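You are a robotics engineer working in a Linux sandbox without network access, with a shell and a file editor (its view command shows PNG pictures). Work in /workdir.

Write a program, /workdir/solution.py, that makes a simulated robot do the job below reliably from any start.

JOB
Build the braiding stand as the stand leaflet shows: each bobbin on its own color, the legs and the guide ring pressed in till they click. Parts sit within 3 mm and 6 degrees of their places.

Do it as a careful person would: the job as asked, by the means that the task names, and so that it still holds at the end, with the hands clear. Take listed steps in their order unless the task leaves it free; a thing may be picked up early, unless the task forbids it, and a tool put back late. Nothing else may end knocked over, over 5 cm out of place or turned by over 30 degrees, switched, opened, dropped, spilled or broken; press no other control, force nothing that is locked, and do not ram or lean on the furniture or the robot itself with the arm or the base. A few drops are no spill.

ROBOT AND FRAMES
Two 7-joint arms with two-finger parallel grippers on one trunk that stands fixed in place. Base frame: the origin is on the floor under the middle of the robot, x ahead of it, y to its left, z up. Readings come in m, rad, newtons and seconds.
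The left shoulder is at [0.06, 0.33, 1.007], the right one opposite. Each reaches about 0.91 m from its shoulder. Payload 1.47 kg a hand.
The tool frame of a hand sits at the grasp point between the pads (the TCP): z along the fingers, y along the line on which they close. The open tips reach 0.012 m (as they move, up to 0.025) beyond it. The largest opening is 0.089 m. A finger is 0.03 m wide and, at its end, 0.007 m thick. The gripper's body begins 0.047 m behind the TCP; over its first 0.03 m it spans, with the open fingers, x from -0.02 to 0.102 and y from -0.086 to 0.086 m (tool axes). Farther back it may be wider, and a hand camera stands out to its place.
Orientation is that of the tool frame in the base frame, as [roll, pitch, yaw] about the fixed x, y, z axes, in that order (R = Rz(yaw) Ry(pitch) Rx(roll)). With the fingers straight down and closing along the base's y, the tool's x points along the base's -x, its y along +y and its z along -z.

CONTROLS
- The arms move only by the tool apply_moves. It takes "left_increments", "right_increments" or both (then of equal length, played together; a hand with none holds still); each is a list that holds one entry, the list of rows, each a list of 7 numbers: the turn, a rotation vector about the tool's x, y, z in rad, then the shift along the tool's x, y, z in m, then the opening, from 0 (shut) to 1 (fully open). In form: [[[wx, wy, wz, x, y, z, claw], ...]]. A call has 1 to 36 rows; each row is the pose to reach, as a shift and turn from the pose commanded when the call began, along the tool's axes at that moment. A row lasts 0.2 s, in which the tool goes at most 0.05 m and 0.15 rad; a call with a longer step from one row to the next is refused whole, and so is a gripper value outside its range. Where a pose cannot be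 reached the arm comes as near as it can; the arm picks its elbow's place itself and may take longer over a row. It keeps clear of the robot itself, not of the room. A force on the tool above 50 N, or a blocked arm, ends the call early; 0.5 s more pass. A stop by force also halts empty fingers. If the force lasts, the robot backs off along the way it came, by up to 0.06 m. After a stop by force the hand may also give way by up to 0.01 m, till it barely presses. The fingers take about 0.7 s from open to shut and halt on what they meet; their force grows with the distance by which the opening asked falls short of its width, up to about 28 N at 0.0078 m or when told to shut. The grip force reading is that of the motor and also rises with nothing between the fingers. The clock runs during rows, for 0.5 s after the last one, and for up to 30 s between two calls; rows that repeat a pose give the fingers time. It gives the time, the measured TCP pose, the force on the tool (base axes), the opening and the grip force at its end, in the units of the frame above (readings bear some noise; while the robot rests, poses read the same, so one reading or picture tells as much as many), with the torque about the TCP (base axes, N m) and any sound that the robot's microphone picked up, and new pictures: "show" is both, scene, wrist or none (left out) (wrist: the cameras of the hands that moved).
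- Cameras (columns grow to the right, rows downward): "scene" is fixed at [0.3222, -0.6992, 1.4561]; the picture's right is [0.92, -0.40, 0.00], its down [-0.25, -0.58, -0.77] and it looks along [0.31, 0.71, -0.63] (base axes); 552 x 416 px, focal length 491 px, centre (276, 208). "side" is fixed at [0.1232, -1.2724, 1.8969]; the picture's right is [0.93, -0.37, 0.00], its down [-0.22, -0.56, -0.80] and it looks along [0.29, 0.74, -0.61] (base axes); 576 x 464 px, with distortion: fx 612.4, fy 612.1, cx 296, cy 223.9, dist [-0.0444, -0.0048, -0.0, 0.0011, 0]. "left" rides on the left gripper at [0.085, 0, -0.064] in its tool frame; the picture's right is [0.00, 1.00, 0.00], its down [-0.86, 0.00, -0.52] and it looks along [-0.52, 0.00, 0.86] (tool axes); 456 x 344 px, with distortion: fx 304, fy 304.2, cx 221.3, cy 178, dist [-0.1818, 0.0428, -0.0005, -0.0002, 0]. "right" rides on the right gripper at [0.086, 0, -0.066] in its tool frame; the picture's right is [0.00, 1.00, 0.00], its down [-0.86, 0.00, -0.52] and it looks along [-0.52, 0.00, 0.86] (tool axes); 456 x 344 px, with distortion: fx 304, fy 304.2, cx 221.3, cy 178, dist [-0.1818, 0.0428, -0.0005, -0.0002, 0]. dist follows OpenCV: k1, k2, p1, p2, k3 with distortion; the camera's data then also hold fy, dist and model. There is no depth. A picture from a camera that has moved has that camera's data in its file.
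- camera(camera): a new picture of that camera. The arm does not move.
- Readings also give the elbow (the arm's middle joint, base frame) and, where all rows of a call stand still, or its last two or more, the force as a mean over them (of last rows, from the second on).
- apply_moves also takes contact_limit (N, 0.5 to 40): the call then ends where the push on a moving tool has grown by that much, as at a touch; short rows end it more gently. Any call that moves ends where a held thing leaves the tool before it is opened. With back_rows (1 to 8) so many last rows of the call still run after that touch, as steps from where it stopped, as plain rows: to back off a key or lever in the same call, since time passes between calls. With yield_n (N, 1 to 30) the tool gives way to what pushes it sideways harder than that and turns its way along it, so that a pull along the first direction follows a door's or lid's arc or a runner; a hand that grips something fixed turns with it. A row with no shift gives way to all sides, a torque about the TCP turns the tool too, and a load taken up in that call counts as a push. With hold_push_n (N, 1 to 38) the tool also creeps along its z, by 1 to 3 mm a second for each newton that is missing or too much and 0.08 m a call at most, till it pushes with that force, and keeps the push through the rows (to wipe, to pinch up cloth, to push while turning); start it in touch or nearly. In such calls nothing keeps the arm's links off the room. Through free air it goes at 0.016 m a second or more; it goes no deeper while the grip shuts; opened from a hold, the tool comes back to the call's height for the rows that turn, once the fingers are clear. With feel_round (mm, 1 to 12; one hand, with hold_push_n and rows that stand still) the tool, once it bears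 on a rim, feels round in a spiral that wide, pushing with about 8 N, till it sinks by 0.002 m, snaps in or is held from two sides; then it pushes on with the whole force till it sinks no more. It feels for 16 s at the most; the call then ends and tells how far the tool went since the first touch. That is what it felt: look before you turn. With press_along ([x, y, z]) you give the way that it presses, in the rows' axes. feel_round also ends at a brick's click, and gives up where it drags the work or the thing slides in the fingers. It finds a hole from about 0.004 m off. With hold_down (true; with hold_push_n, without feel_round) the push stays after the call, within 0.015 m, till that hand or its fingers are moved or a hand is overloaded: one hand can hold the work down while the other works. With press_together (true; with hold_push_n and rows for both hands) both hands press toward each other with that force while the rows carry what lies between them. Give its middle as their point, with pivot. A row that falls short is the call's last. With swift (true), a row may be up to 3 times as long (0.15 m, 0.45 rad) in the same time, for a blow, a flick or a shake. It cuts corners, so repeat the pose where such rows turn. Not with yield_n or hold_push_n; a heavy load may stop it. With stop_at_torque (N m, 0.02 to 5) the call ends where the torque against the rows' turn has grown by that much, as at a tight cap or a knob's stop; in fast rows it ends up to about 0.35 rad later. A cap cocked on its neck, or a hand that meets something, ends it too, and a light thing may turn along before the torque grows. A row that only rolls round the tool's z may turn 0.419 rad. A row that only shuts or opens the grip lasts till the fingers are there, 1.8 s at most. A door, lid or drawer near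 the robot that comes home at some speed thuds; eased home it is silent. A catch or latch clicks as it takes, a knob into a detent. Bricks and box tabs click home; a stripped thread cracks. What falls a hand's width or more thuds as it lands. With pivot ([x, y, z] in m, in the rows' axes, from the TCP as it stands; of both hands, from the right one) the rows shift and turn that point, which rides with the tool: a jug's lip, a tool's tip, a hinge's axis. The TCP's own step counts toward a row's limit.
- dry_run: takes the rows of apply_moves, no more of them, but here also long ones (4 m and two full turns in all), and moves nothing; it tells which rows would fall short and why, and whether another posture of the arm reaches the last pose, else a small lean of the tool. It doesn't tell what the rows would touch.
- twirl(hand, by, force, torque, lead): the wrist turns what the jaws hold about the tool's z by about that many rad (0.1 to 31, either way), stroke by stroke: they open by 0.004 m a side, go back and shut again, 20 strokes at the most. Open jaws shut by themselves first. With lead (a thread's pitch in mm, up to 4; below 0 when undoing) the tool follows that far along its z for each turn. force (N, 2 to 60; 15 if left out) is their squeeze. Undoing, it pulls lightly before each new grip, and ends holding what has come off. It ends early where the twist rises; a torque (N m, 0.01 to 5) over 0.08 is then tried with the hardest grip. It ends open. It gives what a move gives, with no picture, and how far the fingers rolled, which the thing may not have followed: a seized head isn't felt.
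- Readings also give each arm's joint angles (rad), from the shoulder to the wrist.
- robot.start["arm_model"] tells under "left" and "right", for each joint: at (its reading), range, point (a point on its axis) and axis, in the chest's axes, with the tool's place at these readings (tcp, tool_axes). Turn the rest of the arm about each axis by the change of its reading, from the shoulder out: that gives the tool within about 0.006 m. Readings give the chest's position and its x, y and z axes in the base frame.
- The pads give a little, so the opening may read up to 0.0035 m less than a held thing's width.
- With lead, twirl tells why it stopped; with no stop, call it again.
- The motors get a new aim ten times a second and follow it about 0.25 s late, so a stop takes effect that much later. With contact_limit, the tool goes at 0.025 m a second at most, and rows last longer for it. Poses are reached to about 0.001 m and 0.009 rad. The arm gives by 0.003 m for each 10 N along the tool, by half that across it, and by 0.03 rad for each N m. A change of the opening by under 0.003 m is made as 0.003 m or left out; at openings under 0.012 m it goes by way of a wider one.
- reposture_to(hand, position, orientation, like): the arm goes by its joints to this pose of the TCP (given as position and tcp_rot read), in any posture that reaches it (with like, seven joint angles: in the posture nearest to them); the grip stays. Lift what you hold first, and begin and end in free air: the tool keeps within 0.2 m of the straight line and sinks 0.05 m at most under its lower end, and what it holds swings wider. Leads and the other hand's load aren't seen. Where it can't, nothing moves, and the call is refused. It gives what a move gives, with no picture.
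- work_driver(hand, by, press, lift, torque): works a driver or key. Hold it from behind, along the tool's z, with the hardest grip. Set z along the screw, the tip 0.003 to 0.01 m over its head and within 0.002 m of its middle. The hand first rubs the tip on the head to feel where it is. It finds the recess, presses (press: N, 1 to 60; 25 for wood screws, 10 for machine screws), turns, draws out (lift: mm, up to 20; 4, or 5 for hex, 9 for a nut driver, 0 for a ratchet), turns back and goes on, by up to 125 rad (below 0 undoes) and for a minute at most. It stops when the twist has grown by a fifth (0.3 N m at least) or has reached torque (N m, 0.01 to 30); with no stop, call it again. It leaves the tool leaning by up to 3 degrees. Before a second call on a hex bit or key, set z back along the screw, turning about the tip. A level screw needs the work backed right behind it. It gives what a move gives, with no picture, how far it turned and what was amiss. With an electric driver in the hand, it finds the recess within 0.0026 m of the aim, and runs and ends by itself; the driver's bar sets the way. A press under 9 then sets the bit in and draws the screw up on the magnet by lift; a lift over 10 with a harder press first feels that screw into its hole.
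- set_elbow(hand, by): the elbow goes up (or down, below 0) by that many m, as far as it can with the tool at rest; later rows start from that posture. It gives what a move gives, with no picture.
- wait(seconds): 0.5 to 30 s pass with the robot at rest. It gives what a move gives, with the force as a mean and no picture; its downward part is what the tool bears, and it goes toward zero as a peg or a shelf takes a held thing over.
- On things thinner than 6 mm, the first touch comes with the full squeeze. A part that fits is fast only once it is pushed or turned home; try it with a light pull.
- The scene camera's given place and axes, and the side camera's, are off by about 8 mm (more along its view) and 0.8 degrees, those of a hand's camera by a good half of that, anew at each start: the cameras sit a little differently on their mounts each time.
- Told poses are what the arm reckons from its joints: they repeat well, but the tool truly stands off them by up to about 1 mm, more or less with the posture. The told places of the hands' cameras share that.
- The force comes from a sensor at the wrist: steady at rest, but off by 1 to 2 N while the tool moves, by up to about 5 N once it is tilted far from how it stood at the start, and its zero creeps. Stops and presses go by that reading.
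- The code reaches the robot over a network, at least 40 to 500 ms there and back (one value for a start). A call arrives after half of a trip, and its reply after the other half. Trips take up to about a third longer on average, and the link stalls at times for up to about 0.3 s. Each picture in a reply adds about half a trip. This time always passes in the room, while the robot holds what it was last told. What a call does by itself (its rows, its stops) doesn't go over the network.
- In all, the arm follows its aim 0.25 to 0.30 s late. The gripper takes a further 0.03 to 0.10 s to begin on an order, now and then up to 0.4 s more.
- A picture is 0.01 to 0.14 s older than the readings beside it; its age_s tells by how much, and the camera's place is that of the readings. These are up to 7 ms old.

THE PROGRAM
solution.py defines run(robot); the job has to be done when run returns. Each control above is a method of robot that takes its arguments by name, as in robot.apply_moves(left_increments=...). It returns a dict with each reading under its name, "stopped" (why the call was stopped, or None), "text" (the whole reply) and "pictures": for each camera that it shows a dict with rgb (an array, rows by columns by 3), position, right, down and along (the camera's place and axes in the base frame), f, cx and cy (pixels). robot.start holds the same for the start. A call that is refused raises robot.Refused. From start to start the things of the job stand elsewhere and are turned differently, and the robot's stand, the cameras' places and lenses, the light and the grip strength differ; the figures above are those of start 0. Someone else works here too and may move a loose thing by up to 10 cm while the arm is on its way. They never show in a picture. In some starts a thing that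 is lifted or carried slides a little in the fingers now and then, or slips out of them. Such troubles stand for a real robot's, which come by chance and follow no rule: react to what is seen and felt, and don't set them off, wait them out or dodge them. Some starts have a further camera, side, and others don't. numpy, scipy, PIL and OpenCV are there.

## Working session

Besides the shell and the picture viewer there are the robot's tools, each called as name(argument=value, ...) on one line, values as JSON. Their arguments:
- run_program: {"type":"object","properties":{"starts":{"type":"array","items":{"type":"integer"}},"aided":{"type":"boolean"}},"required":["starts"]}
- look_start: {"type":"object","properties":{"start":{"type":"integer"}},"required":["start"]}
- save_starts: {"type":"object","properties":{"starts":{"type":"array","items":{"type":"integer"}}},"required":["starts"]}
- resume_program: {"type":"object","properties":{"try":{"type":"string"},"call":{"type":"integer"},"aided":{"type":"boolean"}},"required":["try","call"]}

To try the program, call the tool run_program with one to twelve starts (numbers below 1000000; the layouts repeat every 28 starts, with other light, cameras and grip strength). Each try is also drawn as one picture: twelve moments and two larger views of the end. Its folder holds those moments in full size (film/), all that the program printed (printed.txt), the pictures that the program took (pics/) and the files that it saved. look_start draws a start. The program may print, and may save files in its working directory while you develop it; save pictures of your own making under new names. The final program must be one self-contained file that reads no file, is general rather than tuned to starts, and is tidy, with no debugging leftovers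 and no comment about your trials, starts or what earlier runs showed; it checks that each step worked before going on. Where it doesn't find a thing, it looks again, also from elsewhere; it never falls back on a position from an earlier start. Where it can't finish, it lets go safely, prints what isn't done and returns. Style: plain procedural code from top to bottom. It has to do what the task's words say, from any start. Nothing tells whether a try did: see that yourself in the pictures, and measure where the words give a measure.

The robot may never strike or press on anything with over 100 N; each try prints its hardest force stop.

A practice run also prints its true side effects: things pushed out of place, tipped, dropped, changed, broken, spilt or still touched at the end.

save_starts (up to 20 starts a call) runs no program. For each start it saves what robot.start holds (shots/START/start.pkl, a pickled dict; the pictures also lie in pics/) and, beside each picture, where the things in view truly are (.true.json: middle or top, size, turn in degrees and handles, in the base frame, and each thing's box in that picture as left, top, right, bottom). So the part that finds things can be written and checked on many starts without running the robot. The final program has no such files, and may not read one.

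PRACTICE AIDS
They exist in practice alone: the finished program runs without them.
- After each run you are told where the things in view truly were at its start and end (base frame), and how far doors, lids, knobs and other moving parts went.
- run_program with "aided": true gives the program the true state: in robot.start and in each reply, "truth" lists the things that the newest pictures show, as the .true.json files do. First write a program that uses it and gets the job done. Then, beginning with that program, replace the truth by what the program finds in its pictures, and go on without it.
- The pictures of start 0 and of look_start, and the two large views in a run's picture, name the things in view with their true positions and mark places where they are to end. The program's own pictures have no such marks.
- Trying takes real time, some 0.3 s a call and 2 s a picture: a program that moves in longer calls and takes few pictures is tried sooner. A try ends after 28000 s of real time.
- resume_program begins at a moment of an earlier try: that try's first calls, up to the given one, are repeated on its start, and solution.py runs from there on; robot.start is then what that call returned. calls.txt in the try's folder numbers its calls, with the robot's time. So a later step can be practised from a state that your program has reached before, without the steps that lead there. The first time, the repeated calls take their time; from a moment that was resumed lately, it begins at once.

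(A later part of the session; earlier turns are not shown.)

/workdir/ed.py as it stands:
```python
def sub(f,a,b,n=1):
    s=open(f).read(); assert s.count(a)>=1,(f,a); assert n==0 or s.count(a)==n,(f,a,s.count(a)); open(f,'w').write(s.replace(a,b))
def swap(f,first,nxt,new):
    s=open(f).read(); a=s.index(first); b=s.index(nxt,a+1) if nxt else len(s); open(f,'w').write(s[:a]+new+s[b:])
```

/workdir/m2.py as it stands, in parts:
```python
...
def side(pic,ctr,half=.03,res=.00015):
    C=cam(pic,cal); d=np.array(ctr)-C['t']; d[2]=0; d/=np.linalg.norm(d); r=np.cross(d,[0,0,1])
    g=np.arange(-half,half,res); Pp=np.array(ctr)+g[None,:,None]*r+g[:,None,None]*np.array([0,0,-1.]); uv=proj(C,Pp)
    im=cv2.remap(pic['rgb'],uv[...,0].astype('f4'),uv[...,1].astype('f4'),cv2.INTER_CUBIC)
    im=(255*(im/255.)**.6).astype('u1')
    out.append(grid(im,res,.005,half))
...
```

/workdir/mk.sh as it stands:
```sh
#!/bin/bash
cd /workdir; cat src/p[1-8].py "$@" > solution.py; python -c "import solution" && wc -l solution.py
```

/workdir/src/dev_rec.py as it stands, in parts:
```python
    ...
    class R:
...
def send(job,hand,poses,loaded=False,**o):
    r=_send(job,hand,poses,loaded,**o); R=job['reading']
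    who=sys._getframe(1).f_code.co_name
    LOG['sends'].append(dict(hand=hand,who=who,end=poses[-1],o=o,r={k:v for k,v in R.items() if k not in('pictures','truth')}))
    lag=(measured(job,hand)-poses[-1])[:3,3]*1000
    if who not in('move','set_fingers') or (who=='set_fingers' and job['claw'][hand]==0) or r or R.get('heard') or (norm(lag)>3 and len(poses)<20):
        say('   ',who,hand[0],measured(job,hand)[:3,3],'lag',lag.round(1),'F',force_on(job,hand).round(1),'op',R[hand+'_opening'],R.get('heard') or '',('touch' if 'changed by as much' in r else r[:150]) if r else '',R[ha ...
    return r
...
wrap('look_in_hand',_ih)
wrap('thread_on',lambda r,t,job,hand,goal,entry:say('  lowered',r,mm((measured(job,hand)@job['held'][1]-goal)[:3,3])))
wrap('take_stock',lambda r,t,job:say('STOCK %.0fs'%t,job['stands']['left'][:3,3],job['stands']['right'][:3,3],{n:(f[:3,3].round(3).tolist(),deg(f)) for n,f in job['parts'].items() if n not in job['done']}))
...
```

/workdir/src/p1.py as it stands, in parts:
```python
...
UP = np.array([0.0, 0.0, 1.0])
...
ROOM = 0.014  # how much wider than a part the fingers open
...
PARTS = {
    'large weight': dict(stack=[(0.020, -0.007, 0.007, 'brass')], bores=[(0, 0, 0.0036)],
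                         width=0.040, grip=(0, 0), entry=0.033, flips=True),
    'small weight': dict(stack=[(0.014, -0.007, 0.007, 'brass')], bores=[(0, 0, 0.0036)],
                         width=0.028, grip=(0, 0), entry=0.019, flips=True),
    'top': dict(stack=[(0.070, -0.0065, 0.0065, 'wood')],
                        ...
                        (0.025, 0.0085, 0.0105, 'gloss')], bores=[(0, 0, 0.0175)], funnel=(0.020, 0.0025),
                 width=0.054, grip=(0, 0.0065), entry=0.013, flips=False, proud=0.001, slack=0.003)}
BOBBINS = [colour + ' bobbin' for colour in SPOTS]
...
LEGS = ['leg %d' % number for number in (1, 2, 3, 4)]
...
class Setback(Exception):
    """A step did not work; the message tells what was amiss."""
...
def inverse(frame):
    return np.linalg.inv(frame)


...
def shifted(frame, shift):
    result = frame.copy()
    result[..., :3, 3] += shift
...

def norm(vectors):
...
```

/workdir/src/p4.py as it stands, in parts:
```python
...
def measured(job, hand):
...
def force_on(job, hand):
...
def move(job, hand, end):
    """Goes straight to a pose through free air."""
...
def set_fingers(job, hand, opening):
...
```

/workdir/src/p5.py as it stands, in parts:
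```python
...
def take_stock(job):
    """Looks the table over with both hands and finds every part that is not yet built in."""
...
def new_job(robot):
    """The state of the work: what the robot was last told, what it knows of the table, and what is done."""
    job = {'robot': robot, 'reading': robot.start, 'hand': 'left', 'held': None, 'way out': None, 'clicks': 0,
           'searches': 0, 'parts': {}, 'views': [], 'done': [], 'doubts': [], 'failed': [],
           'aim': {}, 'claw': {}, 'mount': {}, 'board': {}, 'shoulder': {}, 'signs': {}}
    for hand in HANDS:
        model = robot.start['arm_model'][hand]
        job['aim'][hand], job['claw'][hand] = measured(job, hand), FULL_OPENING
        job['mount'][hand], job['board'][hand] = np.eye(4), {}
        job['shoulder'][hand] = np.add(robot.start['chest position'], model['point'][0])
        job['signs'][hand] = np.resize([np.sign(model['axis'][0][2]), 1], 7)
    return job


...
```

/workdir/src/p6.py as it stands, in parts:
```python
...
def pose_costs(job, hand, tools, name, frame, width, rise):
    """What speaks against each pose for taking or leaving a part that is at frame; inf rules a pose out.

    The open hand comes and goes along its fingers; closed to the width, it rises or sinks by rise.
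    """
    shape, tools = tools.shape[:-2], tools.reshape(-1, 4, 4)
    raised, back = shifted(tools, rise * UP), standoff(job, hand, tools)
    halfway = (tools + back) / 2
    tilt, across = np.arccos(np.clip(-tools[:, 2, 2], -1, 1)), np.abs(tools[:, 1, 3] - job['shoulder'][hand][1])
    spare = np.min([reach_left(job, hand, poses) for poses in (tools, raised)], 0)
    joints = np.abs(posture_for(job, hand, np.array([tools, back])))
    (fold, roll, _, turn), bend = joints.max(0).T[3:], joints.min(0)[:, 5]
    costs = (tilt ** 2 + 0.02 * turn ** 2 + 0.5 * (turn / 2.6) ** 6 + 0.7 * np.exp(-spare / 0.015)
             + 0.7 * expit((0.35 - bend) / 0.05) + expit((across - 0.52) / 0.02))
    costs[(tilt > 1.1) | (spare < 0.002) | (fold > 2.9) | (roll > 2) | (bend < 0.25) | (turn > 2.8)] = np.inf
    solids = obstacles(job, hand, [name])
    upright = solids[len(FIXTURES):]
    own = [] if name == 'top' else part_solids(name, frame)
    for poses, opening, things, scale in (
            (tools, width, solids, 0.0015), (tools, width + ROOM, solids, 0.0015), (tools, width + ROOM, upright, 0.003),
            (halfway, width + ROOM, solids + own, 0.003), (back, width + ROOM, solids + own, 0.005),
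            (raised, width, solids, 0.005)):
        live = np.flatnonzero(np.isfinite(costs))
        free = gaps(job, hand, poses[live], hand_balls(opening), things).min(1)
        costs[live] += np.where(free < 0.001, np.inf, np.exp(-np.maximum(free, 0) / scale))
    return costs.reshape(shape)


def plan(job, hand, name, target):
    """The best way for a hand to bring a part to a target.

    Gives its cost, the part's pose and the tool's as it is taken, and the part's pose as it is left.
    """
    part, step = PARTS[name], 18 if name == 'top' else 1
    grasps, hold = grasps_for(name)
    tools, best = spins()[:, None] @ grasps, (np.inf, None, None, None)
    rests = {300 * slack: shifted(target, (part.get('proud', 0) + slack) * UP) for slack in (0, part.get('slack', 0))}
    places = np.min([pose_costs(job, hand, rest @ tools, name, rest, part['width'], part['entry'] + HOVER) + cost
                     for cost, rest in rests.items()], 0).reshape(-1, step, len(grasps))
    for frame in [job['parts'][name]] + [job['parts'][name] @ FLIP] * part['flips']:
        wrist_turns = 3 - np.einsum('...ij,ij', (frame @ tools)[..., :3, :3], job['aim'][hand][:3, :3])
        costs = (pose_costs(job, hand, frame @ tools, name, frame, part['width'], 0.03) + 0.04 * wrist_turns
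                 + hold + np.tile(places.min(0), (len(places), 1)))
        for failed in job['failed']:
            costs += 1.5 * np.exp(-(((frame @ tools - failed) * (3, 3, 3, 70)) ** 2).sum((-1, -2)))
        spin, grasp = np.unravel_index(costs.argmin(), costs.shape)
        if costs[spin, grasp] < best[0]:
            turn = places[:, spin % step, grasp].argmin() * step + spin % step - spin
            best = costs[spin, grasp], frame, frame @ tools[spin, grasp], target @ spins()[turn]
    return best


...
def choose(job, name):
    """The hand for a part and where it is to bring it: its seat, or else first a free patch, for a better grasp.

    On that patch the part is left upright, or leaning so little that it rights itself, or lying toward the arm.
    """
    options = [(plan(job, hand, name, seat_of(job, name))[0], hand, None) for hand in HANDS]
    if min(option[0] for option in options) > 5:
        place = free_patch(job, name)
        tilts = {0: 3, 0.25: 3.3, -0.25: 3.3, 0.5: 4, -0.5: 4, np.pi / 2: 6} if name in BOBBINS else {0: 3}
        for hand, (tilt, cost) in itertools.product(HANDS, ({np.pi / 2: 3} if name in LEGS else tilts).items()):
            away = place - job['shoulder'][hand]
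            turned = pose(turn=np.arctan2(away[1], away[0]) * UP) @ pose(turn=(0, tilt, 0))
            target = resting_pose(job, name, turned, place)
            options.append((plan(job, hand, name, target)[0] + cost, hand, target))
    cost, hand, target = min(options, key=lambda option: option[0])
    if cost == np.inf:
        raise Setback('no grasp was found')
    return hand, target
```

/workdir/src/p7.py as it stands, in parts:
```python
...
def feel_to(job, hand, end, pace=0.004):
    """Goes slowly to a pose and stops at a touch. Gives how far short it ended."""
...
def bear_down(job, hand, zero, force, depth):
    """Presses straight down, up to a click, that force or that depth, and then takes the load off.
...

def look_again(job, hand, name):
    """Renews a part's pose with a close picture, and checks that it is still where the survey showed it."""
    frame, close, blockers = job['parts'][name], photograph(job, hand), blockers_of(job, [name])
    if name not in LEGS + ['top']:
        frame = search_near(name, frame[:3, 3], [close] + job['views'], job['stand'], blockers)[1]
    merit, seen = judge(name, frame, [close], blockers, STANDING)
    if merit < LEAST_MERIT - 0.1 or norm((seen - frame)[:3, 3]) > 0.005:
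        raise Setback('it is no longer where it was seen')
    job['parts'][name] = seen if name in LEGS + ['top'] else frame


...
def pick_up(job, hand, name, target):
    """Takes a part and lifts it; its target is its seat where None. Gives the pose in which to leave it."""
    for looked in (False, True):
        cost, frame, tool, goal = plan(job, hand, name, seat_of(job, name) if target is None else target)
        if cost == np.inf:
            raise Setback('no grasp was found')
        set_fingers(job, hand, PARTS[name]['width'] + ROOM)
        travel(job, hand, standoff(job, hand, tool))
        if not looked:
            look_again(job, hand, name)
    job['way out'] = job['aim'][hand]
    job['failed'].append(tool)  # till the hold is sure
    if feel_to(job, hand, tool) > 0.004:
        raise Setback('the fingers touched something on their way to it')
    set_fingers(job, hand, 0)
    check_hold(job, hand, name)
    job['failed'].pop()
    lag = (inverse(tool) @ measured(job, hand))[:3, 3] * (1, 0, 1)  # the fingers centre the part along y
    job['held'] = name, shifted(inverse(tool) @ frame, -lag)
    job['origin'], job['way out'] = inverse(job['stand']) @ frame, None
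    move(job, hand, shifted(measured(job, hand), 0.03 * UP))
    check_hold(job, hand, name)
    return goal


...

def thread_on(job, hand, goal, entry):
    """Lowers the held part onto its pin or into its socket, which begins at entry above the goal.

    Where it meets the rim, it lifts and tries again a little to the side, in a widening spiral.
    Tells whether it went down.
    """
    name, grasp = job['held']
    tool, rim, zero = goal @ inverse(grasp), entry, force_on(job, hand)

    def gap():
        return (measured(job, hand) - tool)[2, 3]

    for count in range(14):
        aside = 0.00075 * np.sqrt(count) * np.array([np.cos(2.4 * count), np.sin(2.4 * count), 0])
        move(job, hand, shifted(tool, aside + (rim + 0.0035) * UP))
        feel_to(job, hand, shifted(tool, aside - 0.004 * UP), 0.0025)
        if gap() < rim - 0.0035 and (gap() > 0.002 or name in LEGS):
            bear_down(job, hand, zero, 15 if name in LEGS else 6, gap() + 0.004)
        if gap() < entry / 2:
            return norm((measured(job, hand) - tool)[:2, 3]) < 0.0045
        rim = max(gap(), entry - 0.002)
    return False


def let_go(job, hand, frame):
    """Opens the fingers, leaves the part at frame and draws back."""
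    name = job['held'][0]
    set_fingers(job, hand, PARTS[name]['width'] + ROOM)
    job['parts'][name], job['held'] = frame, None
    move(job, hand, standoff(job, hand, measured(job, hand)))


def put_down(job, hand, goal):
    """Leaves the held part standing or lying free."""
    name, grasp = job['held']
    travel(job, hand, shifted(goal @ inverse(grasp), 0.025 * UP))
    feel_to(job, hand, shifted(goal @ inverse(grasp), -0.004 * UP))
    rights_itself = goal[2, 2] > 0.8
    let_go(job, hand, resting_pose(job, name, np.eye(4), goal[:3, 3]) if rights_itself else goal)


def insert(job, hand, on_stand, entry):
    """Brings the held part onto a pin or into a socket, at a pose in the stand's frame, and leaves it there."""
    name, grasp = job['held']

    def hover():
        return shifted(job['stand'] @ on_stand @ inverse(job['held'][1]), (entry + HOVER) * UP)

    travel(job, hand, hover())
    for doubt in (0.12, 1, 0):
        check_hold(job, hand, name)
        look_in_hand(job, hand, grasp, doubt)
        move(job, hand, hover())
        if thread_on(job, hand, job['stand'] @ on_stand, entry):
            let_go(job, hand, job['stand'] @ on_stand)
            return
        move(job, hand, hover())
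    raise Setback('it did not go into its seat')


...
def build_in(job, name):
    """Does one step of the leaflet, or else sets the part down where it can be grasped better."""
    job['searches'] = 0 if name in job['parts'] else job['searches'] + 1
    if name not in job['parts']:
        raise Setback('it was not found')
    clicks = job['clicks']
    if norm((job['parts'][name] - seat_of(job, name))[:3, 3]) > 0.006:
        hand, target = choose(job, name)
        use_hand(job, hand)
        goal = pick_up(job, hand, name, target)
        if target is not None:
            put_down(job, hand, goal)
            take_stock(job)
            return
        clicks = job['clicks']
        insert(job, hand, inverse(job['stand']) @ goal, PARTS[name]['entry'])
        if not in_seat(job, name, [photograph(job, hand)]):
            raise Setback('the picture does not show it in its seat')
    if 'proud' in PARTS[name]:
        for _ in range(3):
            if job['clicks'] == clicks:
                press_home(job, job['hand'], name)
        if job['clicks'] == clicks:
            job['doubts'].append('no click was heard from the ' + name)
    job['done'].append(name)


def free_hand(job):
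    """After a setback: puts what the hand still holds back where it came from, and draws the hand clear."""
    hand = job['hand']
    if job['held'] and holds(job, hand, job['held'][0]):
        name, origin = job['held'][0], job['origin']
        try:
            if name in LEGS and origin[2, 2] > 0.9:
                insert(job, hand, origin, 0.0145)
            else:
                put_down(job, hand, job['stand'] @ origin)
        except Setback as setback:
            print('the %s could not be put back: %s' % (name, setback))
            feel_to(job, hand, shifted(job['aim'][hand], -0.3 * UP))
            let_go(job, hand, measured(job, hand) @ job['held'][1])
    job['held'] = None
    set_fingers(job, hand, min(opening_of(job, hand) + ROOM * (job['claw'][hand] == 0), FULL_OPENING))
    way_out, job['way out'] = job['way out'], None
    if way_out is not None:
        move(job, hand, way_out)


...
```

```bash
cd /workdir && cat > e1.py <<'EOF'
from ed import *
# planner: crossing cost, failed grasps by hand
sub('src/p6.py',"+ 0.7 * expit((0.35 - bend) / 0.05) + expit((across - 0.52) / 0.02))","+ 0.7 * expit((0.35 - bend) / 0.05) + 3 * expit((across - 0.54) / 0.02))")
sub('src/p6.py',"""        for failed in job['failed']:
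            costs += 1.5 * np.exp(-(((frame @ tools - failed) * (3, 3, 3, 70)) ** 2).sum((-1, -2)))
""","""        for failed in [tool for user, tool in job['failed'] if user == hand]:
            costs += 0.5 + 1.5 * np.exp(-(((frame @ tools - failed) * (3, 3, 3, 70)) ** 2).sum((-1, -2)))
""")
sub('src/p5.py',"'searches': 0, 'parts': {}, 'views': [], 'done': [], 'doubts': [], 'failed': [],","'searches': 0, 'parts': {}, 'views': [], 'done': [], 'doubts': [], 'trying': [], 'failed': [],")
sub('src/p7.py',"""            raise Setback('no grasp was found')
        set_fingers(job, hand, PARTS[name]['width'] + ROOM)
""","""            raise Setback('no grasp was found')
        job['trying'] = [(hand, tool)]
        set_fingers(job, hand, PARTS[name]['width'] + ROOM)
""")
sub('src/p7.py',"    job['failed'].append(tool)  # till the hold is sure\n","")
sub('src/p7.py',"    job['failed'].pop()\n","")
sub('src/p7.py',"""    job['done'].append(name)

""","""    job['done'].append(name)
    job['trying'], job['failed'] = [], []

""")
sub('src/p7.py',"""            put_down(job, hand, goal)
            take_stock(job)
""","""            put_down(job, hand, goal)
            job['trying'], job['failed'] = [], []
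            take_stock(job)
""")
sub('src/p7.py',"""    hand = job['hand']
    if job['held'] and holds""","""    hand, job['trying'], job['failed'] = job['hand'], [], job['failed'] + job['trying']
    if job['held'] and holds""")
sub('src/p7.py',"def look_again(",'''def feel_round(job, hand, zero):
    """Lets the hand, which bears on a rim, feel for the hole in a spiral and sink into it. Ends without load."""
    aim = job['aim'][hand]
    send(job, hand, [aim] * 2, hold_push_n=9, feel_round=4, press_along=(-aim[2, :3]).tolist())
    load = force_on(job, hand) - zero
    if norm(load) > 3:
        send(job, hand, [shifted(job['aim'][hand], 0.012 * load / max(norm(load), 20))] * 2, loaded=True)
    job['aim'][hand] = measured(job, hand)


def look_again(''')
swap('src/p7.py',"def thread_on(","def let_go(",'''def thread_on(job, hand, goal, entry, attempt):
    """Lowers the held part onto its pin or into its socket, which begins at entry above the goal.

    Where it meets the rim, it lifts and tries again a little to the side. Squat parts also feel their way
    round on the rim; a leg or the top would turn in the fingers. Tells whether it went down.
    """
    name, grasp = job['held']
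    tool, rim, zero = goal @ inverse(grasp), entry, force_on(job, hand)

    def gap():
        return (measured(job, hand) - tool)[2, 3]

    for count in range(6):
        angle, radius = 2.4 * count + attempt, (0.0007 + 0.0002 * attempt) * np.sqrt(count)
        aside = radius * np.array([np.cos(angle), np.sin(angle), 0])
        move(job, hand, shifted(tool, aside + (rim + 0.0035) * UP))
        feel_to(job, hand, shifted(tool, aside - 0.004 * UP), 0.0025)
        if gap() < rim - 0.0035 and (gap() > 0.002 or name in LEGS):
            bear_down(job, hand, zero, 15 if name in LEGS else 6, gap() + 0.004)
        for _ in range(2 * (count % 4 == 0 and name not in LEGS + ['top'])):
            if gap() > entry / 2:
                feel_round(job, hand, zero)
        if gap() < entry / 2:
            return norm((measured(job, hand) - tool)[:2, 3]) < 0.007
        rim = max(gap(), entry - 0.002)
    return False


''')
sub('src/p7.py',"""    for doubt in (0.12, 1, 0):
""","""    for attempt, doubt in enumerate((0.1, 0, 0.1, 0, 0.1) if name in LEGS + ['top'] else (0.4, 0, 1)):
""")
sub('src/p7.py',"thread_on(job, hand, job['stand'] @ on_stand, entry):","thread_on(job, hand, job['stand'] @ on_stand, entry, attempt):")
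sub('src/dev_rec.py',"lambda r,t,job,hand,goal,entry:say","lambda r,t,job,hand,goal,entry,a:say")
sub('src/dev_rec.py',"('touch' if 'changed by as much' in r else r[:150]) if r else ''","('touch' if 'changed by as much' in r else r[:150]) if r else '',R.get('the %s tool went since the first touch'%hand,'')")
EOF
python e1.py && ./mk.sh src/dev_rec.py && grep -n "ring" -A14 runs/020_start236/log.txt | sed -n 1,40p | cut -c1-170 | tail -22
```

```text
1481 solution.py
256- 663.5   search 0.71 (array([ 0.6, -0.2,  0.6]), 0.3)
257: 663.5   judge look_again ring 0.62 [ 0.  -0.2 -0.4]
258: 663.5   look [ 0.4932 -0.4383  0.7498] 0.3 truth guide ring err [ 0.2 -0.3 -0.2] tilt 0 3.9s
259- 663.5   plan right 2.17 pick tilt 10 [ 0.4  0.5 -1.6] place tilt 10 [-0.  1.  0.] grasp [-8.1  0.  23.9] 0.8s
260- 674.0     feel_to r [ 0.4949 -0.435   0.7748] lag [-0.2  0.   0. ] F [0.1 0.  0.5] op 0.0676   
261- 675.7     set_fingers r [ 0.495 -0.435  0.775] lag [-0.   0.   0.2] F [ 0.3 -0.2  0.6] op 0.0539   
262- 683.5   align fit base [-0.2 -0.2  0.1  0.   0.   0.7] [0.91]
263: 683.5   in hand 0.58 [ 0.2  0.1  0.1 -1.6 -1.5] alt 0.58 [ 0.1  0.1  0.1 -1.6 -1.5]  truth guide ring err [ 0.5  0.5 -0.2] tilt 0
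264- 688.8     feel_to r [ 0.6944 -0.0837  0.9326] lag [ 0.5  0.1 12.9] F [ 0.  -0.1  1. ] op 0.0539  touch 
265- 689.9     bear_down r [ 0.6947 -0.0835  0.9325] lag [0.3 0.2 3.1] F [-0.7 -0.6  4.2] op 0.0539   
266- 691.0     bear_down r [ 0.6945 -0.0835  0.9326] lag [0.6 0.5 5.3] F [0.4 0.1 5.7] op 0.0539   
267- 692.1     bear_down r [ 0.6946 -0.0835  0.9326] lag [0.7 0.7 7. ] F [ 0.  -0.1  7.9] op 0.0539   
268- 693.0     bear_down r [ 0.6944 -0.0833  0.9327] lag [0.  0.4 0.1] F [ 0.5 -0.2  1.1] op 0.0539   
269- 695.6     feel_to r [ 0.6929 -0.083   0.9328] lag [-0.4  0.3 13.1] F [0.2 0.1 0.8] op 0.0539  touch 
270- 698.3     feel_to r [ 0.6946 -0.0853  0.9327] lag [ 0.6 -0.4 13. ] F [ 0.1 -0.3  0.9] op 0.0539  touch 
271- 700.9     feel_to r [ 0.6943 -0.0823  0.934 ] lag [-0.4  0.5 14.3] F [0.  0.1 0.8] op 0.0539  touch 
272- 703.6     feel_to r [ 0.6928 -0.0846  0.9324] lag [ 0.4 -0.5 12.7] F [ 0.3 -0.2  1. ] op 0.0539  touch 
273- 706.2     feel_to r [ 0.6951 -0.0847  0.9326] lag [-0.2  0.  12.9] F [-0.2  0.3  1. ] op 0.0539  touch 
274- 708.8     feel_to r [ 0.6936 -0.0818  0.9341] lag [ 0.2  0.3 14.4] F [-0.1  0.   0.9] op 0.0539  touch 
275- 711.4     feel_to r [ 0.6928 -0.0857  0.9341] lag [-0.2 -0.1 14.4] F [ 0.  -0.2  0.7] op 0.0539  touch 
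276- 714.0     feel_to r [ 0.6961 -0.083   0.9328] lag [ 0.2  0.1 13.1] F [ 0.2 -0.5  1. ] op 0.0539  touch 
277- 716.6     feel_to r [ 0.6914 -0.0828  0.9339] lag [-0.4  0.2 14.2] F [ 0.3 -0.1  0.8] op 0.0539  touch 
```

```bash
cd /workdir && sed -i "s/grip=(0, 0.0065), entry=0.013,/grip=(0, 0.0065), entry=0.014,/" src/p1.py && ./mk.sh src/dev_rec.py
```

```text
1481 solution.py
```

run_program(starts=[241,242,243,244,247,248,249,250,251], aided=true)

```text
start 241: the program ran to its end; ended at 1317 s after 856 calls; force stops 0; side effects: none; picture: runs/021_start241/film.png
truly, at the start (base frame, m): large counterweight middle [0.522, -0.014, 0.755], turned -12.0 degrees; small counterweight middle [0.562, -0.191, 0.755], turned 28.0 degrees; wound bobbin middle [0.523, 0.062, 0.766], turned 41.0 degrees; wound bobbin middle [0.502, 0.259, 0.766], turned -34.0 degrees; wound bobbin middle [0.753, 0.356, 0.761], turned -148.0 degrees; wound bobbin middle [0.718, 0.24, 0.766], turned -80.0 degrees; round stand top middle [0.71, -0.21, 0.77], turned -90.0 degrees; stand leg middle [0.56, 0.185, 0.823], turned -90.0 degrees; stand leg middle [0.62, 0.185, 0.823], turned -90.0 degrees; stand leg middle [0.68, 0.185, 0.823], turned -90.0 degrees; stand leg middle [0.74, 0.185, 0.823], turned -90.0 degrees; guide ring middle [0.478, -0.284, 0.757], turned 30.0 degrees; stand parts board middle [0.65, 0.015, 0.753], turned -90.0 degrees; stand base middle [0.69, 0.015, 0.776], turned -90.0 degrees
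truly, at the end (base frame, m): large counterweight middle [0.69, 0.015, 0.778], turned -39.0 degrees; small counterweight middle [0.69, 0.015, 0.792], turned 72.0 degrees; wound bobbin middle [0.69, -0.051, 0.789], turned 64.0 degrees; wound bobbin middle [0.756, 0.015, 0.789], turned 26.0 degrees; wound bobbin middle [0.624, 0.015, 0.789], turned 132.0 degrees; wound bobbin middle [0.691, 0.081, 0.789], turned 66.0 degrees; round stand top middle [0.69, 0.014, 0.893], turned 0.0 degrees; stand leg middle [0.726, -0.021, 0.828], turned -153.0 degrees; stand leg middle [0.726, 0.051, 0.828], turned -97.0 degrees; stand leg middle [0.654, -0.021, 0.828], turned -106.0 degrees; stand leg middle [0.654, 0.051, 0.828], turned -102.0 degrees; guide ring middle [0.606, -0.13, 0.758], turned -86.0 degrees
ring: stopped (right hand): the held thing left the tool; the commanded pose is now the measured one
ring: no grasp was found
ring: no grasp was found
ring: no grasp was found
ring: no grasp was found
ring: no grasp was found
ring: no grasp was found
ring: no grasp was found
ring: no grasp was found
ring: no grasp was found
not done: ring

start 242: the program ran to its end; ended at 641 s after 324 calls; force stops 0; side effects: none; picture: runs/021_start242/film.png
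truly, at the start (base frame, m): large counterweight middle [0.504, -0.001, 0.755], turned -40.0 degrees; small counterweight middle [0.502, -0.29, 0.755], turned 176.0 degrees; wound bobbin middle [0.498, 0.094, 0.766], turned 42.0 degrees; wound bobbin middle [0.679, 0.358, 0.761], turned 147.0 degrees; wound bobbin middle [0.711, 0.248, 0.766], turned -124.0 degrees; wound bobbin middle [0.5, 0.315, 0.766], turned 120.0 degrees; round stand top middle [0.71, -0.21, 0.77], turned -90.0 degrees; stand leg middle [0.56, 0.185, 0.823], turned -90.0 degrees; stand leg middle [0.62, 0.185, 0.823], turned -90.0 degrees; stand leg middle [0.68, 0.185, 0.823], turned -90.0 degrees; stand leg middle [0.74, 0.185, 0.823], turned -90.0 degrees; guide ring middle [0.545, -0.371, 0.75], turned 126.0 degrees; stand parts board middle [0.65, 0.015, 0.753], turned -90.0 degrees; stand base middle [0.69, 0.015, 0.776], turned -90.0 degrees
truly, at the end (base frame, m): large counterweight middle [0.691, 0.015, 0.778], turned -77.0 degrees; small counterweight middle [0.686, -0.031, 0.785], turned -177.0 degrees; wound bobbin middle [0.498, 0.094, 0.766], turned 42.0 degrees; wound bobbin middle [0.679, 0.358, 0.761], turned 147.0 degrees; wound bobbin middle [0.711, 0.248, 0.766], turned -124.0 degrees; wound bobbin middle [0.5, 0.315, 0.766], turned 120.0 degrees; round stand top middle [0.71, -0.21, 0.77], turned -90.0 degrees; stand leg middle [0.56, 0.185, 0.823], turned -90.0 degrees; stand leg middle [0.62, 0.185, 0.823], turned -90.0 degrees; stand leg middle [0.68, 0.185, 0.823], turned -90.0 degrees; stand leg middle [0.74, 0.185, 0.823], turned -90.0 degrees; guide ring middle [0.545, -0.371, 0.75], turned 126.0 degrees
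small weight: stopped (right hand): the held thing left the tool; the commanded pose is now the measured one
small weight: it was not found
small weight: it was not found
small weight: it was not found
not done: small weight, red bobbin, green bobbin, yellow bobbin, blue bobbin, leg 1, leg 2, leg 3, leg 4, top, ring

start 243: the program ran to its end; ended at 882 s after 537 calls; force stops 0; side effects: none; picture: runs/021_start243/film.png
truly, at the start (base frame, m): large counterweight middle [0.584, -0.104, 0.755], turned 95.0 degrees; small counterweight middle [0.569, -0.303, 0.747], turned 66.0 degrees; wound bobbin middle [0.692, 0.327, 0.766], turned 68.0 degrees; wound bobbin middle [0.73, 0.388, 0.766], turned -97.0 degrees; wound bobbin middle [0.768, 0.283, 0.766], turned 54.0 degrees; wound bobbin middle [0.809, 0.213, 0.766], turned 62.0 degrees; round stand top middle [0.71, -0.16, 0.77], turned -90.0 degrees; stand leg middle [0.56, 0.235, 0.823], turned -90.0 degrees; stand leg middle [0.62, 0.235, 0.823], turned -90.0 degrees; stand leg middle [0.68, 0.235, 0.823], turned -90.0 degrees; stand leg middle [0.74, 0.235, 0.823], turned -90.0 degrees; guide ring middle [0.594, -0.187, 0.758], turned -13.0 degrees
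truly, at the end (base frame, m): large counterweight middle [0.691, 0.065, 0.778], turned 93.0 degrees; small counterweight middle [0.689, 0.065, 0.792], turned 43.0 degrees; wound bobbin middle [0.691, -0.001, 0.789], turned 57.0 degrees; wound bobbin middle [0.756, 0.064, 0.789], turned -79.0 degrees; wound bobbin middle [0.624, 0.064, 0.789], turned 99.0 degrees; wound bobbin middle [0.691, 0.131, 0.789], turned 34.0 degrees; round stand top middle [0.69, 0.065, 0.893], turned 0.0 degrees; stand leg middle [0.726, 0.029, 0.828], turned -99.0 degrees; stand leg middle [0.726, 0.101, 0.828], turned -95.0 degrees; stand leg middle [0.654, 0.029, 0.828], turned -104.0 degrees; stand leg middle [0.654, 0.101, 0.828], turned -100.0 degrees; guide ring middle [0.69, 0.065, 0.899], turned 62.0 degrees
small weight: the fingers stand at 0.0 mm

start 244: the program ran to its end; ended at 853 s after 486 calls; force stops 0; side effects: none; picture: runs/021_start244/film.png
truly, at the start (base frame, m): large counterweight middle [0.495, -0.107, 0.755], turned -47.0 degrees; small counterweight middle [0.504, -0.485, 0.747], turned -132.0 degrees; wound bobbin middle [0.516, -0.018, 0.766], turned 61.0 degrees; wound bobbin middle [0.798, 0.186, 0.766], turned 24.0 degrees; wound bobbin middle [0.621, 0.234, 0.766], turned -19.0 degrees; wound bobbin middle [0.737, 0.239, 0.766], turned -42.0 degrees; round stand top middle [0.71, -0.31, 0.77], turned -90.0 degrees; stand leg middle [0.56, 0.085, 0.823], turned -90.0 degrees; stand leg middle [0.62, 0.085, 0.823], turned -90.0 degrees; stand leg middle [0.68, 0.085, 0.823], turned -90.0 degrees; stand leg middle [0.74, 0.085, 0.823], turned -90.0 degrees; guide ring middle [0.676, -0.48, 0.75], turned 147.0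 degrees; stand parts board middle [0.65, -0.085, 0.753], turned -90.0 degrees; stand base middle [0.69, -0.085, 0.776], turned -90.0 degrees
truly, at the end (base frame, m): large counterweight middle [0.691, -0.086, 0.778], turned -78.0 degrees; small counterweight middle [0.691, -0.086, 0.792], turned -106.0 degrees; wound bobbin middle [0.691, -0.151, 0.789], turned 55.0 degrees; wound bobbin middle [0.756, -0.086, 0.789], turned 53.0 degrees; wound bobbin middle [0.624, -0.085, 0.789], turned -4.0 degrees; wound bobbin middle [0.69, -0.018, 0.789], turned -67.0 degrees; round stand top middle [0.71, -0.31, 0.77], turned -90.0 degrees; stand leg middle [0.726, -0.121, 0.828], turned -105.0 degrees; stand leg middle [0.671, -0.069, 0.79], turned -44.0 degrees; stand leg middle [0.68, 0.085, 0.823], turned -90.0 degrees; stand leg middle [0.74, 0.085, 0.823], turned -90.0 degrees; guide ring middle [0.676, -0.48, 0.75], turned 147.0 degrees
leg 2: the picture does not show it in its seat
leg 2: it was not found
a view was left out: no free way for the left hand
leg 2: it was not found
leg 2: it was not found
not done: leg 2, leg 3, leg 4, top, ring

start 247: the program ran to its end; ended at 671 s after 383 calls; force stops 0; side effects: none; picture: runs/021_start247/film.png
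truly, at the start (base frame, m): large counterweight middle [0.431, -0.009, 0.754], turned 30.0 degrees; small counterweight middle [0.618, -0.268, 0.752], turned -91.0 degrees; wound bobbin middle [0.462, 0.136, 0.766], turned 2.0 degrees; wound bobbin middle [0.455, 0.381, 0.766], turned -2.0 degrees; wound bobbin middle [0.621, 0.361, 0.766], turned 8.0 degrees; wound bobbin middle [0.708, 0.276, 0.766], turned 168.0 degrees; round stand top middle [0.66, -0.16, 0.77], turned -90.0 degrees; stand leg middle [0.51, 0.235, 0.823], turned -90.0 degrees; stand leg middle [0.57, 0.235, 0.823], turned -90.0 degrees; stand leg middle [0.63, 0.235, 0.823], turned -90.0 degrees; stand leg middle [0.69, 0.235, 0.823], turned -90.0 degrees; guide ring middle [0.484, -0.299, 0.75], turned -5.0 degrees; stand parts board middle [0.6, 0.065, 0.753], turned -90.0 degrees; stand base middle [0.64, 0.065, 0.776], turned -90.0 degrees
truly, at the end (base frame, m): large counterweight middle [0.64, 0.066, 0.778], turned 82.0 degrees; small counterweight middle [0.64, 0.066, 0.792], turned 41.0 degrees; wound bobbin middle [0.64, 0.0, 0.789], turned -33.0 degrees; wound bobbin middle [0.706, 0.066, 0.789], turned 43.0 degrees; wound bobbin middle [0.574, 0.066, 0.789], turned 5.0 degrees; wound bobbin middle [0.639, 0.133, 0.789], turned -169.0 degrees; round stand top middle [0.64, 0.066, 0.893], turned 0.0 degrees; stand leg middle [0.676, 0.03, 0.828], turned -86.0 degrees; stand leg middle [0.676, 0.102, 0.828], turned -100.0 degrees; stand leg middle [0.604, 0.03, 0.828], turned -105.0 degrees; stand leg middle [0.604, 0.102, 0.828], turned -95.0 degrees; guide ring middle [0.64, 0.066, 0.899], turned -50.0 degrees

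start 248: the program ran to its end; ended at 746 s after 393 calls; force stops 0; side effects: none; picture: runs/021_start248/film.png
truly, at the start (base frame, m): large counterweight middle [0.48, -0.094, 0.755], turned -147.0 degrees; small counterweight middle [0.591, -0.277, 0.755], turned 105.0 degrees; wound bobbin middle [0.47, 0.067, 0.766], turned -107.0 degrees; wound bobbin middle [0.441, 0.254, 0.766], turned 72.0 degrees; wound bobbin middle [0.487, 0.355, 0.758], turned 123.0 degrees; wound bobbin middle [0.744, 0.146, 0.766], turned 49.0 degrees; round stand top middle [0.66, -0.21, 0.77], turned -90.0 degrees; stand leg middle [0.51, 0.185, 0.823], turned -90.0 degrees; stand leg middle [0.57, 0.185, 0.823], turned -90.0 degrees; stand leg middle [0.63, 0.185, 0.823], turned -90.0 degrees; stand leg middle [0.69, 0.185, 0.823], turned -90.0 degrees; guide ring middle [0.475, -0.337, 0.75], turned -5.0 degrees; stand parts board middle [0.6, 0.015, 0.753], turned -90.0 degrees; stand base middle [0.64, 0.015, 0.776], turned -90.0 degrees
truly, at the end (base frame, m): large counterweight middle [0.64, 0.014, 0.778], turned -153.0 degrees; small counterweight middle [0.64, 0.015, 0.792], turned 89.0 degrees; wound bobbin middle [0.641, -0.051, 0.789], turned -82.0 degrees; wound bobbin middle [0.707, 0.014, 0.789], turned 137.0 degrees; wound bobbin middle [0.575, 0.014, 0.789], turned 113.0 degrees; wound bobbin middle [0.641, 0.08, 0.789], turned 83.0 degrees; round stand top middle [0.64, 0.016, 0.893], turned 0.0 degrees; stand leg middle [0.676, -0.021, 0.828], turned -110.0 degrees; stand leg middle [0.676, 0.051, 0.828], turned -95.0 degrees; stand leg middle [0.604, -0.021, 0.828], turned -111.0 degrees; stand leg middle [0.604, 0.051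, 0.828], turned -95.0 degrees; guide ring middle [0.64, 0.016, 0.899], turned -48.0 degrees

start 249: the program ran to its end; ended at 1503 s after 871 calls; force stops 0; side effects: none; picture: runs/021_start249/film.png
truly, at the start (base frame, m): large counterweight middle [0.469, 0.229, 0.751], turned -174.0 degrees; small counterweight middle [0.649, -0.275, 0.747], turned 64.0 degrees; wound bobbin middle [0.559, 0.29, 0.766], turned 40.0 degrees; wound bobbin middle [0.663, 0.378, 0.766], turned 161.0 degrees; wound bobbin middle [0.77, 0.361, 0.766], turned 12.0 degrees; wound bobbin middle [0.545, 0.386, 0.766], turned 31.0 degrees; round stand top middle [0.71, -0.16, 0.77], turned -90.0 degrees; stand leg middle [0.56, 0.235, 0.823], turned -90.0 degrees; stand leg middle [0.62, 0.235, 0.823], turned -90.0 degrees; stand leg middle [0.68, 0.235, 0.823], turned -90.0 degrees; stand leg middle [0.74, 0.235, 0.823], turned -90.0 degrees; guide ring middle [0.569, -0.166, 0.758], turned -70.0 degrees; stand parts board middle [0.65, 0.065, 0.753], turned -90.0 degrees; stand base middle [0.69, 0.065, 0.776], turned -90.0 degrees
truly, at the end (base frame, m): large counterweight middle [0.689, 0.065, 0.778], turned 90.0 degrees; small counterweight middle [0.69, 0.065, 0.792], turned 8.0 degrees; wound bobbin middle [0.689, -0.002, 0.789], turned -166.0 degrees; wound bobbin middle [0.755, 0.065, 0.789], turned -154.0 degrees; wound bobbin middle [0.624, 0.064, 0.789], turned -9.0 degrees; wound bobbin middle [0.689, 0.131, 0.789], turned -10.0 degrees; round stand top middle [0.71, -0.16, 0.77], turned -90.0 degrees; stand leg middle [0.725, 0.029, 0.828], turned -75.0 degrees; stand leg middle [0.725, 0.101, 0.828], turned -99.0 degrees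; stand leg middle [0.653, 0.029, 0.828], turned -105.0 degrees; stand leg middle [0.653, 0.101, 0.828], turned -99.0 degrees; guide ring middle [0.569, -0.166, 0.758], turned -70.0 degrees
red bobbin: the fingers stand at 0.0 mm
top: no grasp was found
top: no grasp was found
top: no grasp was found
top: no grasp was found
top: no grasp was found
top: no grasp was found
top: no grasp was found
top: no grasp was found
top: no grasp was found
top: no grasp was found
not done: top, ring

start 250: the program ran to its end; ended at 984 s after 691 calls; force stops 0; side effects: none; picture: runs/021_start250/film.png
truly, at the start (base frame, m): large counterweight middle [0.579, -0.146, 0.755], turned -57.0 degrees; small counterweight middle [0.516, -0.325, 0.747], turned -171.0 degrees; wound bobbin middle [0.45, 0.373, 0.755], turned -5.0 degrees; wound bobbin middle [0.56, 0.337, 0.766], turned 171.0 degrees; wound bobbin middle [0.451, 0.196, 0.766], turned 64.0 degrees; wound bobbin middle [0.748, 0.18, 0.766], turned -103.0 degrees; round stand top middle [0.66, -0.21, 0.77], turned -90.0 degrees; stand leg middle [0.51, 0.185, 0.823], turned -90.0 degrees; stand leg middle [0.57, 0.185, 0.823], turned -90.0 degrees; stand leg middle [0.63, 0.185, 0.823], turned -90.0 degrees; stand leg middle [0.69, 0.185, 0.823], turned -90.0 degrees; guide ring middle [0.423, -0.245, 0.755], turned 141.0 degrees; stand parts board middle [0.6, 0.015, 0.753], turned -90.0 degrees; stand base middle [0.64, 0.015, 0.776], turned -90.0 degrees
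truly, at the end (base frame, m): large counterweight middle [0.641, 0.015, 0.778], turned 12.0 degrees; small counterweight middle [0.642, 0.015, 0.792], turned 34.0 degrees; wound bobbin middle [0.641, -0.051, 0.789], turned 137.0 degrees; wound bobbin middle [0.708, 0.015, 0.789], turned -155.0 degrees; wound bobbin middle [0.574, 0.015, 0.789], turned 14.0 degrees; wound bobbin middle [0.641, 0.08, 0.789], turned 8.0 degrees; round stand top middle [0.641, 0.014, 0.893], turned 0.0 degrees; stand leg middle [0.677, -0.021, 0.828], turned -120.0 degrees; stand leg middle [0.677, 0.051, 0.828], turned -95.0 degrees; stand leg middle [0.605, -0.021, 0.828], turned -111.0 degrees; stand leg middle [0.605, 0.051, 0.828], turned -99.0 degrees; guide ring middle [0.641, 0.014, 0.899], turned 36.0 degrees
ring: stopped in row 2 (right hand): the held thing left the tool; the commanded pose is now the measured one
ring: stopped in row 2 (left hand): the held thing left the tool; the commanded pose is now the measured one
ring: stopped in row 2 (right hand): the held thing left the tool; the commanded pose is now the measured one
not confirmed: no click was heard from the ring

start 251: the program ran to its end; ended at 1191 s after 686 calls; force stops 0; side effects: none; picture: runs/021_start251/film.png
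truly, at the start (base frame, m): large counterweight middle [0.468, -0.012, 0.755], turned 54.0 degrees; small counterweight middle [0.514, -0.306, 0.755], turned 14.0 degrees; wound bobbin middle [0.678, 0.288, 0.766], turned -115.0 degrees; wound bobbin middle [0.724, 0.233, 0.766], turned -96.0 degrees; wound bobbin middle [0.456, 0.177, 0.766], turned 109.0 degrees; wound bobbin middle [0.476, 0.122, 0.766], turned -33.0 degrees; round stand top middle [0.66, -0.21, 0.77], turned -90.0 degrees; stand leg middle [0.51, 0.185, 0.823], turned -90.0 degrees; stand leg middle [0.57, 0.185, 0.823], turned -90.0 degrees; stand leg middle [0.63, 0.185, 0.823], turned -90.0 degrees; stand leg middle [0.69, 0.185, 0.823], turned -90.0 degrees; guide ring middle [0.436, -0.188, 0.758], turned 12.0 degrees; stand parts board middle [0.6, 0.015, 0.753], turned -90.0 degrees; stand base middle [0.64, 0.015, 0.776], turned -90.0 degrees
truly, at the end (base frame, m): large counterweight middle [0.64, 0.016, 0.778], turned 48.0 degrees; small counterweight middle [0.639, 0.015, 0.792], turned 42.0 degrees; wound bobbin middle [0.64, -0.051, 0.789], turned -161.0 degrees; wound bobbin middle [0.706, 0.015, 0.789], turned -47.0 degrees; wound bobbin middle [0.574, 0.015, 0.789], turned -72.0 degrees; wound bobbin middle [0.64, 0.081, 0.789], turned -58.0 degrees; round stand top middle [0.66, -0.21, 0.77], turned -90.0 degrees; stand leg middle [0.663, 0.162, 0.775], turned 157.0 degrees; stand leg middle [0.57, 0.185, 0.823], turned -90.0 degrees; stand leg middle [0.63, 0.185, 0.823], turned -90.0 degrees; stand leg middle [0.691, 0.184, 0.823], turned -89.0 degrees; guide ring middle [0.436, -0.188, 0.758], turned 12.0 degrees
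leg 1: stopped (left hand): the held thing left the tool; the commanded pose is now the measured one
leg 1: no grasp was found
leg 1: no grasp was found
leg 1: no grasp was found
leg 1: no grasp was found
leg 1: no grasp was found
leg 1: no grasp was found
leg 1: no grasp was found
leg 1: no grasp was found
leg 1: no grasp was found
not done: leg 1, leg 2, leg 3, leg 4, top, ring
```

```bash
cd /workdir; c(){ sed 's/  */ /g; s/truth //; s/the commanded pose is now the measured one//' | cut -c1-${1:-175}; }; echo 241; grep -B9 -A3 -m1 "SETBACK" runs/021_start241/log.txt | c; grep STOCK runs/021_start241/log.txt | sed -n 2p | c 300;  echo 242; grep -B7 -A1 -m1 "SETBACK" runs/021_start242/log.txt | c; echo 244; grep -B22 -m1 "SETBACK" runs/021_start244/log.txt | c; echo 251; grep -B7 -m1 "SETBACK" runs/021_start251/log.txt | c;  grep STOCK runs/021_start251/log.txt | sed -n 2p | c 400
```

```text
241
 594.5 plan right 3.03 pick tilt 6 [-0.2 0.5 0. ] place tilt 20 [-0.3 1. -2.1] grasp [ 9.2 -0. 23.6] 0.5s
 594.5 CHOOSE ring right seat 1.0s
 594.5 plan right 3.03 pick tilt 6 [-0.2 0.5 0. ] place tilt 20 [-0.3 1. -2.1] grasp [ 9.2 -0. 23.6] 0.5s
 604.2 search 0.67 (array([-0.2, 0.3, -0.5]), 19.4)
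 604.2 judge look_again ring 0.65 [-0.1 0.1 -0.1]
 604.2 look [ 0.4773 -0.2844 0.7543] 19.4 guide ring err [-0.7 -0.4 -2.7] tilt 19 4.0s
 604.2 plan right 2.94 pick tilt 2 [-0.1 0.5 0.1] place tilt 20 [-0.3 1. -2.1] grasp [ 9.2 -0. 23.6] 0.6s
 615.7 feel_to r [ 0.4681 -0.285 0.7782] lag [-0.3 -0.6 0.2] F [-0.8 0.6 0.5] op 0.068 
 617.6 set_fingers r [ 0.4678 -0.2849 0.7782] lag [-0.5 -0.4 0.2] F [-0.7 0.6 0.6] op 0.0535 
 622.6 SETBACK stopped (right hand): the held thing left the tool; 
 623.7 set_fingers r [ 0.5917 -0.1875 1.0034] lag [-0.1 -6.2 1.9] F [-0.5 0.4 0.1] op 0.014 
 624.8 move r [ 0.5911 -0.1872 1.0598] lag [-0.7 -5.9 2.1] F [-0.5 0.8 -0.3] op 0.014 [0.304, 0.332, 0.023, 1.339, -0.138, 1.555, -0.867]
 654.3 align fit base [0.2 0.4 0. 0. 0. 2.4] [0.92 0. 0.9 ]
 693.6 STOCK 3s [0.6907 0.0155 0.7721] [0.69 0.0145 0.7686] {'ring': ([0.607, -0.129, 0.76], 179.9)}
242
 168.8 plan right 1.66 pick tilt 10 [-0.4 0.5 1.6] place tilt 10 [ 0. 0.9 -0. ] grasp [ 0. -0. 23.8] 0.7s
 176.4 search 0.83 (array([-0.4, 0.5, -0.1]), 0.0)
 176.4 judge look_again small weight 0.86 [-0.2 0.5 -0.8]
 176.4 look [ 0.5018 -0.2907 0.7529] 0.0 small counterweight err [-0.2 -0.7 -2.1] tilt 0 1.2s
 176.4 plan right 1.62 pick tilt 10 [-0.4 0.5 1.7] place tilt 10 [ 0. 0.9 -0. ] grasp [-0. 0. 23.8] 0.7s
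 185.2 feel_to r [ 0.5005 -0.2873 0.776 ] lag [ 0.2 -0.5 -0.3] F [-0.4 0.1 -0.2] op 0.0422 
 186.5 set_fingers r [ 0.5005 -0.2872 0.7763] lag [ 0.1 -0.3 0.1] F [-0.3 0. 0.1] op 0.0282 
 192.2 SETBACK stopped (right hand): the held thing left the tool; 
 229.7 align fit base [ 0. 0.2 -0.1 0. 0. -0.1] [0.94 0.92 0.95]
244
 416.2 feel_to r [ 0.7222 -0.0523 0.8981] lag [ 0.8 -0.9 20.4] F [ 0.4 -0.6 0.3] op 0.0157 touch 
 418.9 feel_to r [ 0.7203 -0.0509 0.898 ] lag [-0.5 0. 20.3] F [ 0.3 -0.4 0.6] op 0.0157 touch 
 421.5 feel_to r [ 0.722 -0.0526 0.8979] lag [ 0.6 -0.2 20.2] F [ 0.5 -0.5 0.5] op 0.0157 touch 
 424.1 feel_to r [ 0.7222 -0.0502 0.8979] lag [ 0.1 0.3 20.2] F [ 0.4 -0.3 0.3] op 0.0157 touch 
 426.8 feel_to r [ 0.7201 -0.0514 0.8978] lag [ 0.1 0.3 20.1] F [ 0.6 -0.6 0.5] op 0.0157 touch 
 429.4 feel_to r [ 0.7223 -0.0524 0.8978] lag [-0.4 -0.1 20.1] F [ 0.6 -0.5 0.5] op 0.0157 touch 
 429.4 lowered False [ 0.7 -0.7 16.1]
 430.6 align fit base [-0.1 0.3 0.4 0. 0. 0.7] [0.88]
 430.6 in hand 0.65 [ -0.8 -0.6 0.2 0. -18.7] alt 0.72 [ 1.7 -0.4 -3.2 -6.3 -127.7] TAKEN stand leg err [-1.9 -2.5 1. ] tilt 4
 435.4 feel_to r [ 0.7218 -0.0524 0.8977] lag [ 0.6 -0. 20.5] F [ 0.5 -0.5 0.5] op 0.0157 touch 
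 438.1 feel_to r [ 0.7199 -0.0525 0.8975] lag [-0.5 0.1 20.3] F [ 0.5 -0.4 0.5] op 0.0157 touch 
 440.7 feel_to r [ 0.7225 -0.0535 0.8977] lag [ 0.1 -0.5 20.5] F [ 0.7 -0.4 0.5] op 0.0157 touch 
 443.3 feel_to r [ 0.7199 -0.0507 0.8975] lag [-0.8 0.2 20.3] F [ 0.7 -0.3 0.6] op 0.0157 touch 
 446.1 feel_to r [ 0.7215 -0.0539 0.8976] lag [ 1. 0.1 20.4] F [ 0.5 -0.4 0.4] op 0.0157 touch 
 448.7 feel_to r [ 0.7226 -0.0518 0.8974] lag [-0.5 -0.3 20.2] F [ 0.5 -0.5 0.4] op 0.0157 touch 
 448.7 lowered False [ 1.6 0.4 16.2]
 450.5 align fit base [ 0.2 -0.1 0.1 0. 0. 1.1] [0.83]
 450.5 in hand 0.58 [ 0.4 -0.2 0.2 0.5 -5.4] alt 0.74 [ -3.7 0.1 20. -6.4 -160.1] TAKEN stand leg err [ -1.1 -1.2 -22.4] tilt 5
 457.5 feel_to r [ 0.7177 -0.0535 0.9001] lag [-0.9 -0.1 -0.6] F [ 0.3 -0.5 0.1] op 0.0157 
 458.5 bear_down r [ 0.7179 -0.0537 0.9004] lag [-0.5 -0.3 -0.2] F [ 0.4 -0.5 -0. ] op 0.0157 
 458.5 lowered True [-0.8 -0.1 -4.3]
 461.0 judge in_seat leg 2 -0.03 [-1.1 1.6 -0.1]
 461.0 SETBACK the picture does not show it in its seat
251
 358.4 CHOOSE leg 1 left seat 3.3s
 358.4 plan left 0.45 pick tilt 10 [-0.1 0.6 0.4] place tilt 10 [-0. 1. 0.] grasp [-6.6 -0. 57.9] 1.9s
 370.7 judge look_again leg 1 0.81 [ 0.6 -0.8 0.5]
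 370.7 look [0.5109 0.1836 0.8238] 0.0 stand leg err [ 0.9 -1.4 0.8] tilt 0 0.1s
 370.7 plan left 0.45 pick tilt 10 [-0.1 0.6 0.3] place tilt 10 [-0. 1. 0.] grasp [-6.6 -0. 57.9] 1.9s
 379.0 feel_to l [0.5083 0.1848 0.8818] lag [ 0.5 -0.6 -0.2] F [ 0.2 -0.4 -0.3] op 0.0294 
 380.1 set_fingers l [0.5084 0.1848 0.8819] lag [ 0.5 -0.4 -0. ] F [ 0.4 -0.5 -0.3] op 0.016 
 384.6 SETBACK stopped (left hand): the held thing left the tool; 
 447.7 STOCK 82s [0.6404 0.0138 0.7718] [0.6393 0.0141 0.7698] {'leg 2': ([0.57, 0.184, 0.821], 0.1), 'leg 3': ([0.63, 0.184, 0.821], 0.1), 'leg 4': ([0.691, 0.183, 0.82], 0.2), 'top': ([0.659, -0.211, 0.77], 0.0), 'ring': ([0.436, -0.189, 0.757], 0.1), 'leg 1': ([0.663, 0.162, 0.774], 90.5)}
```

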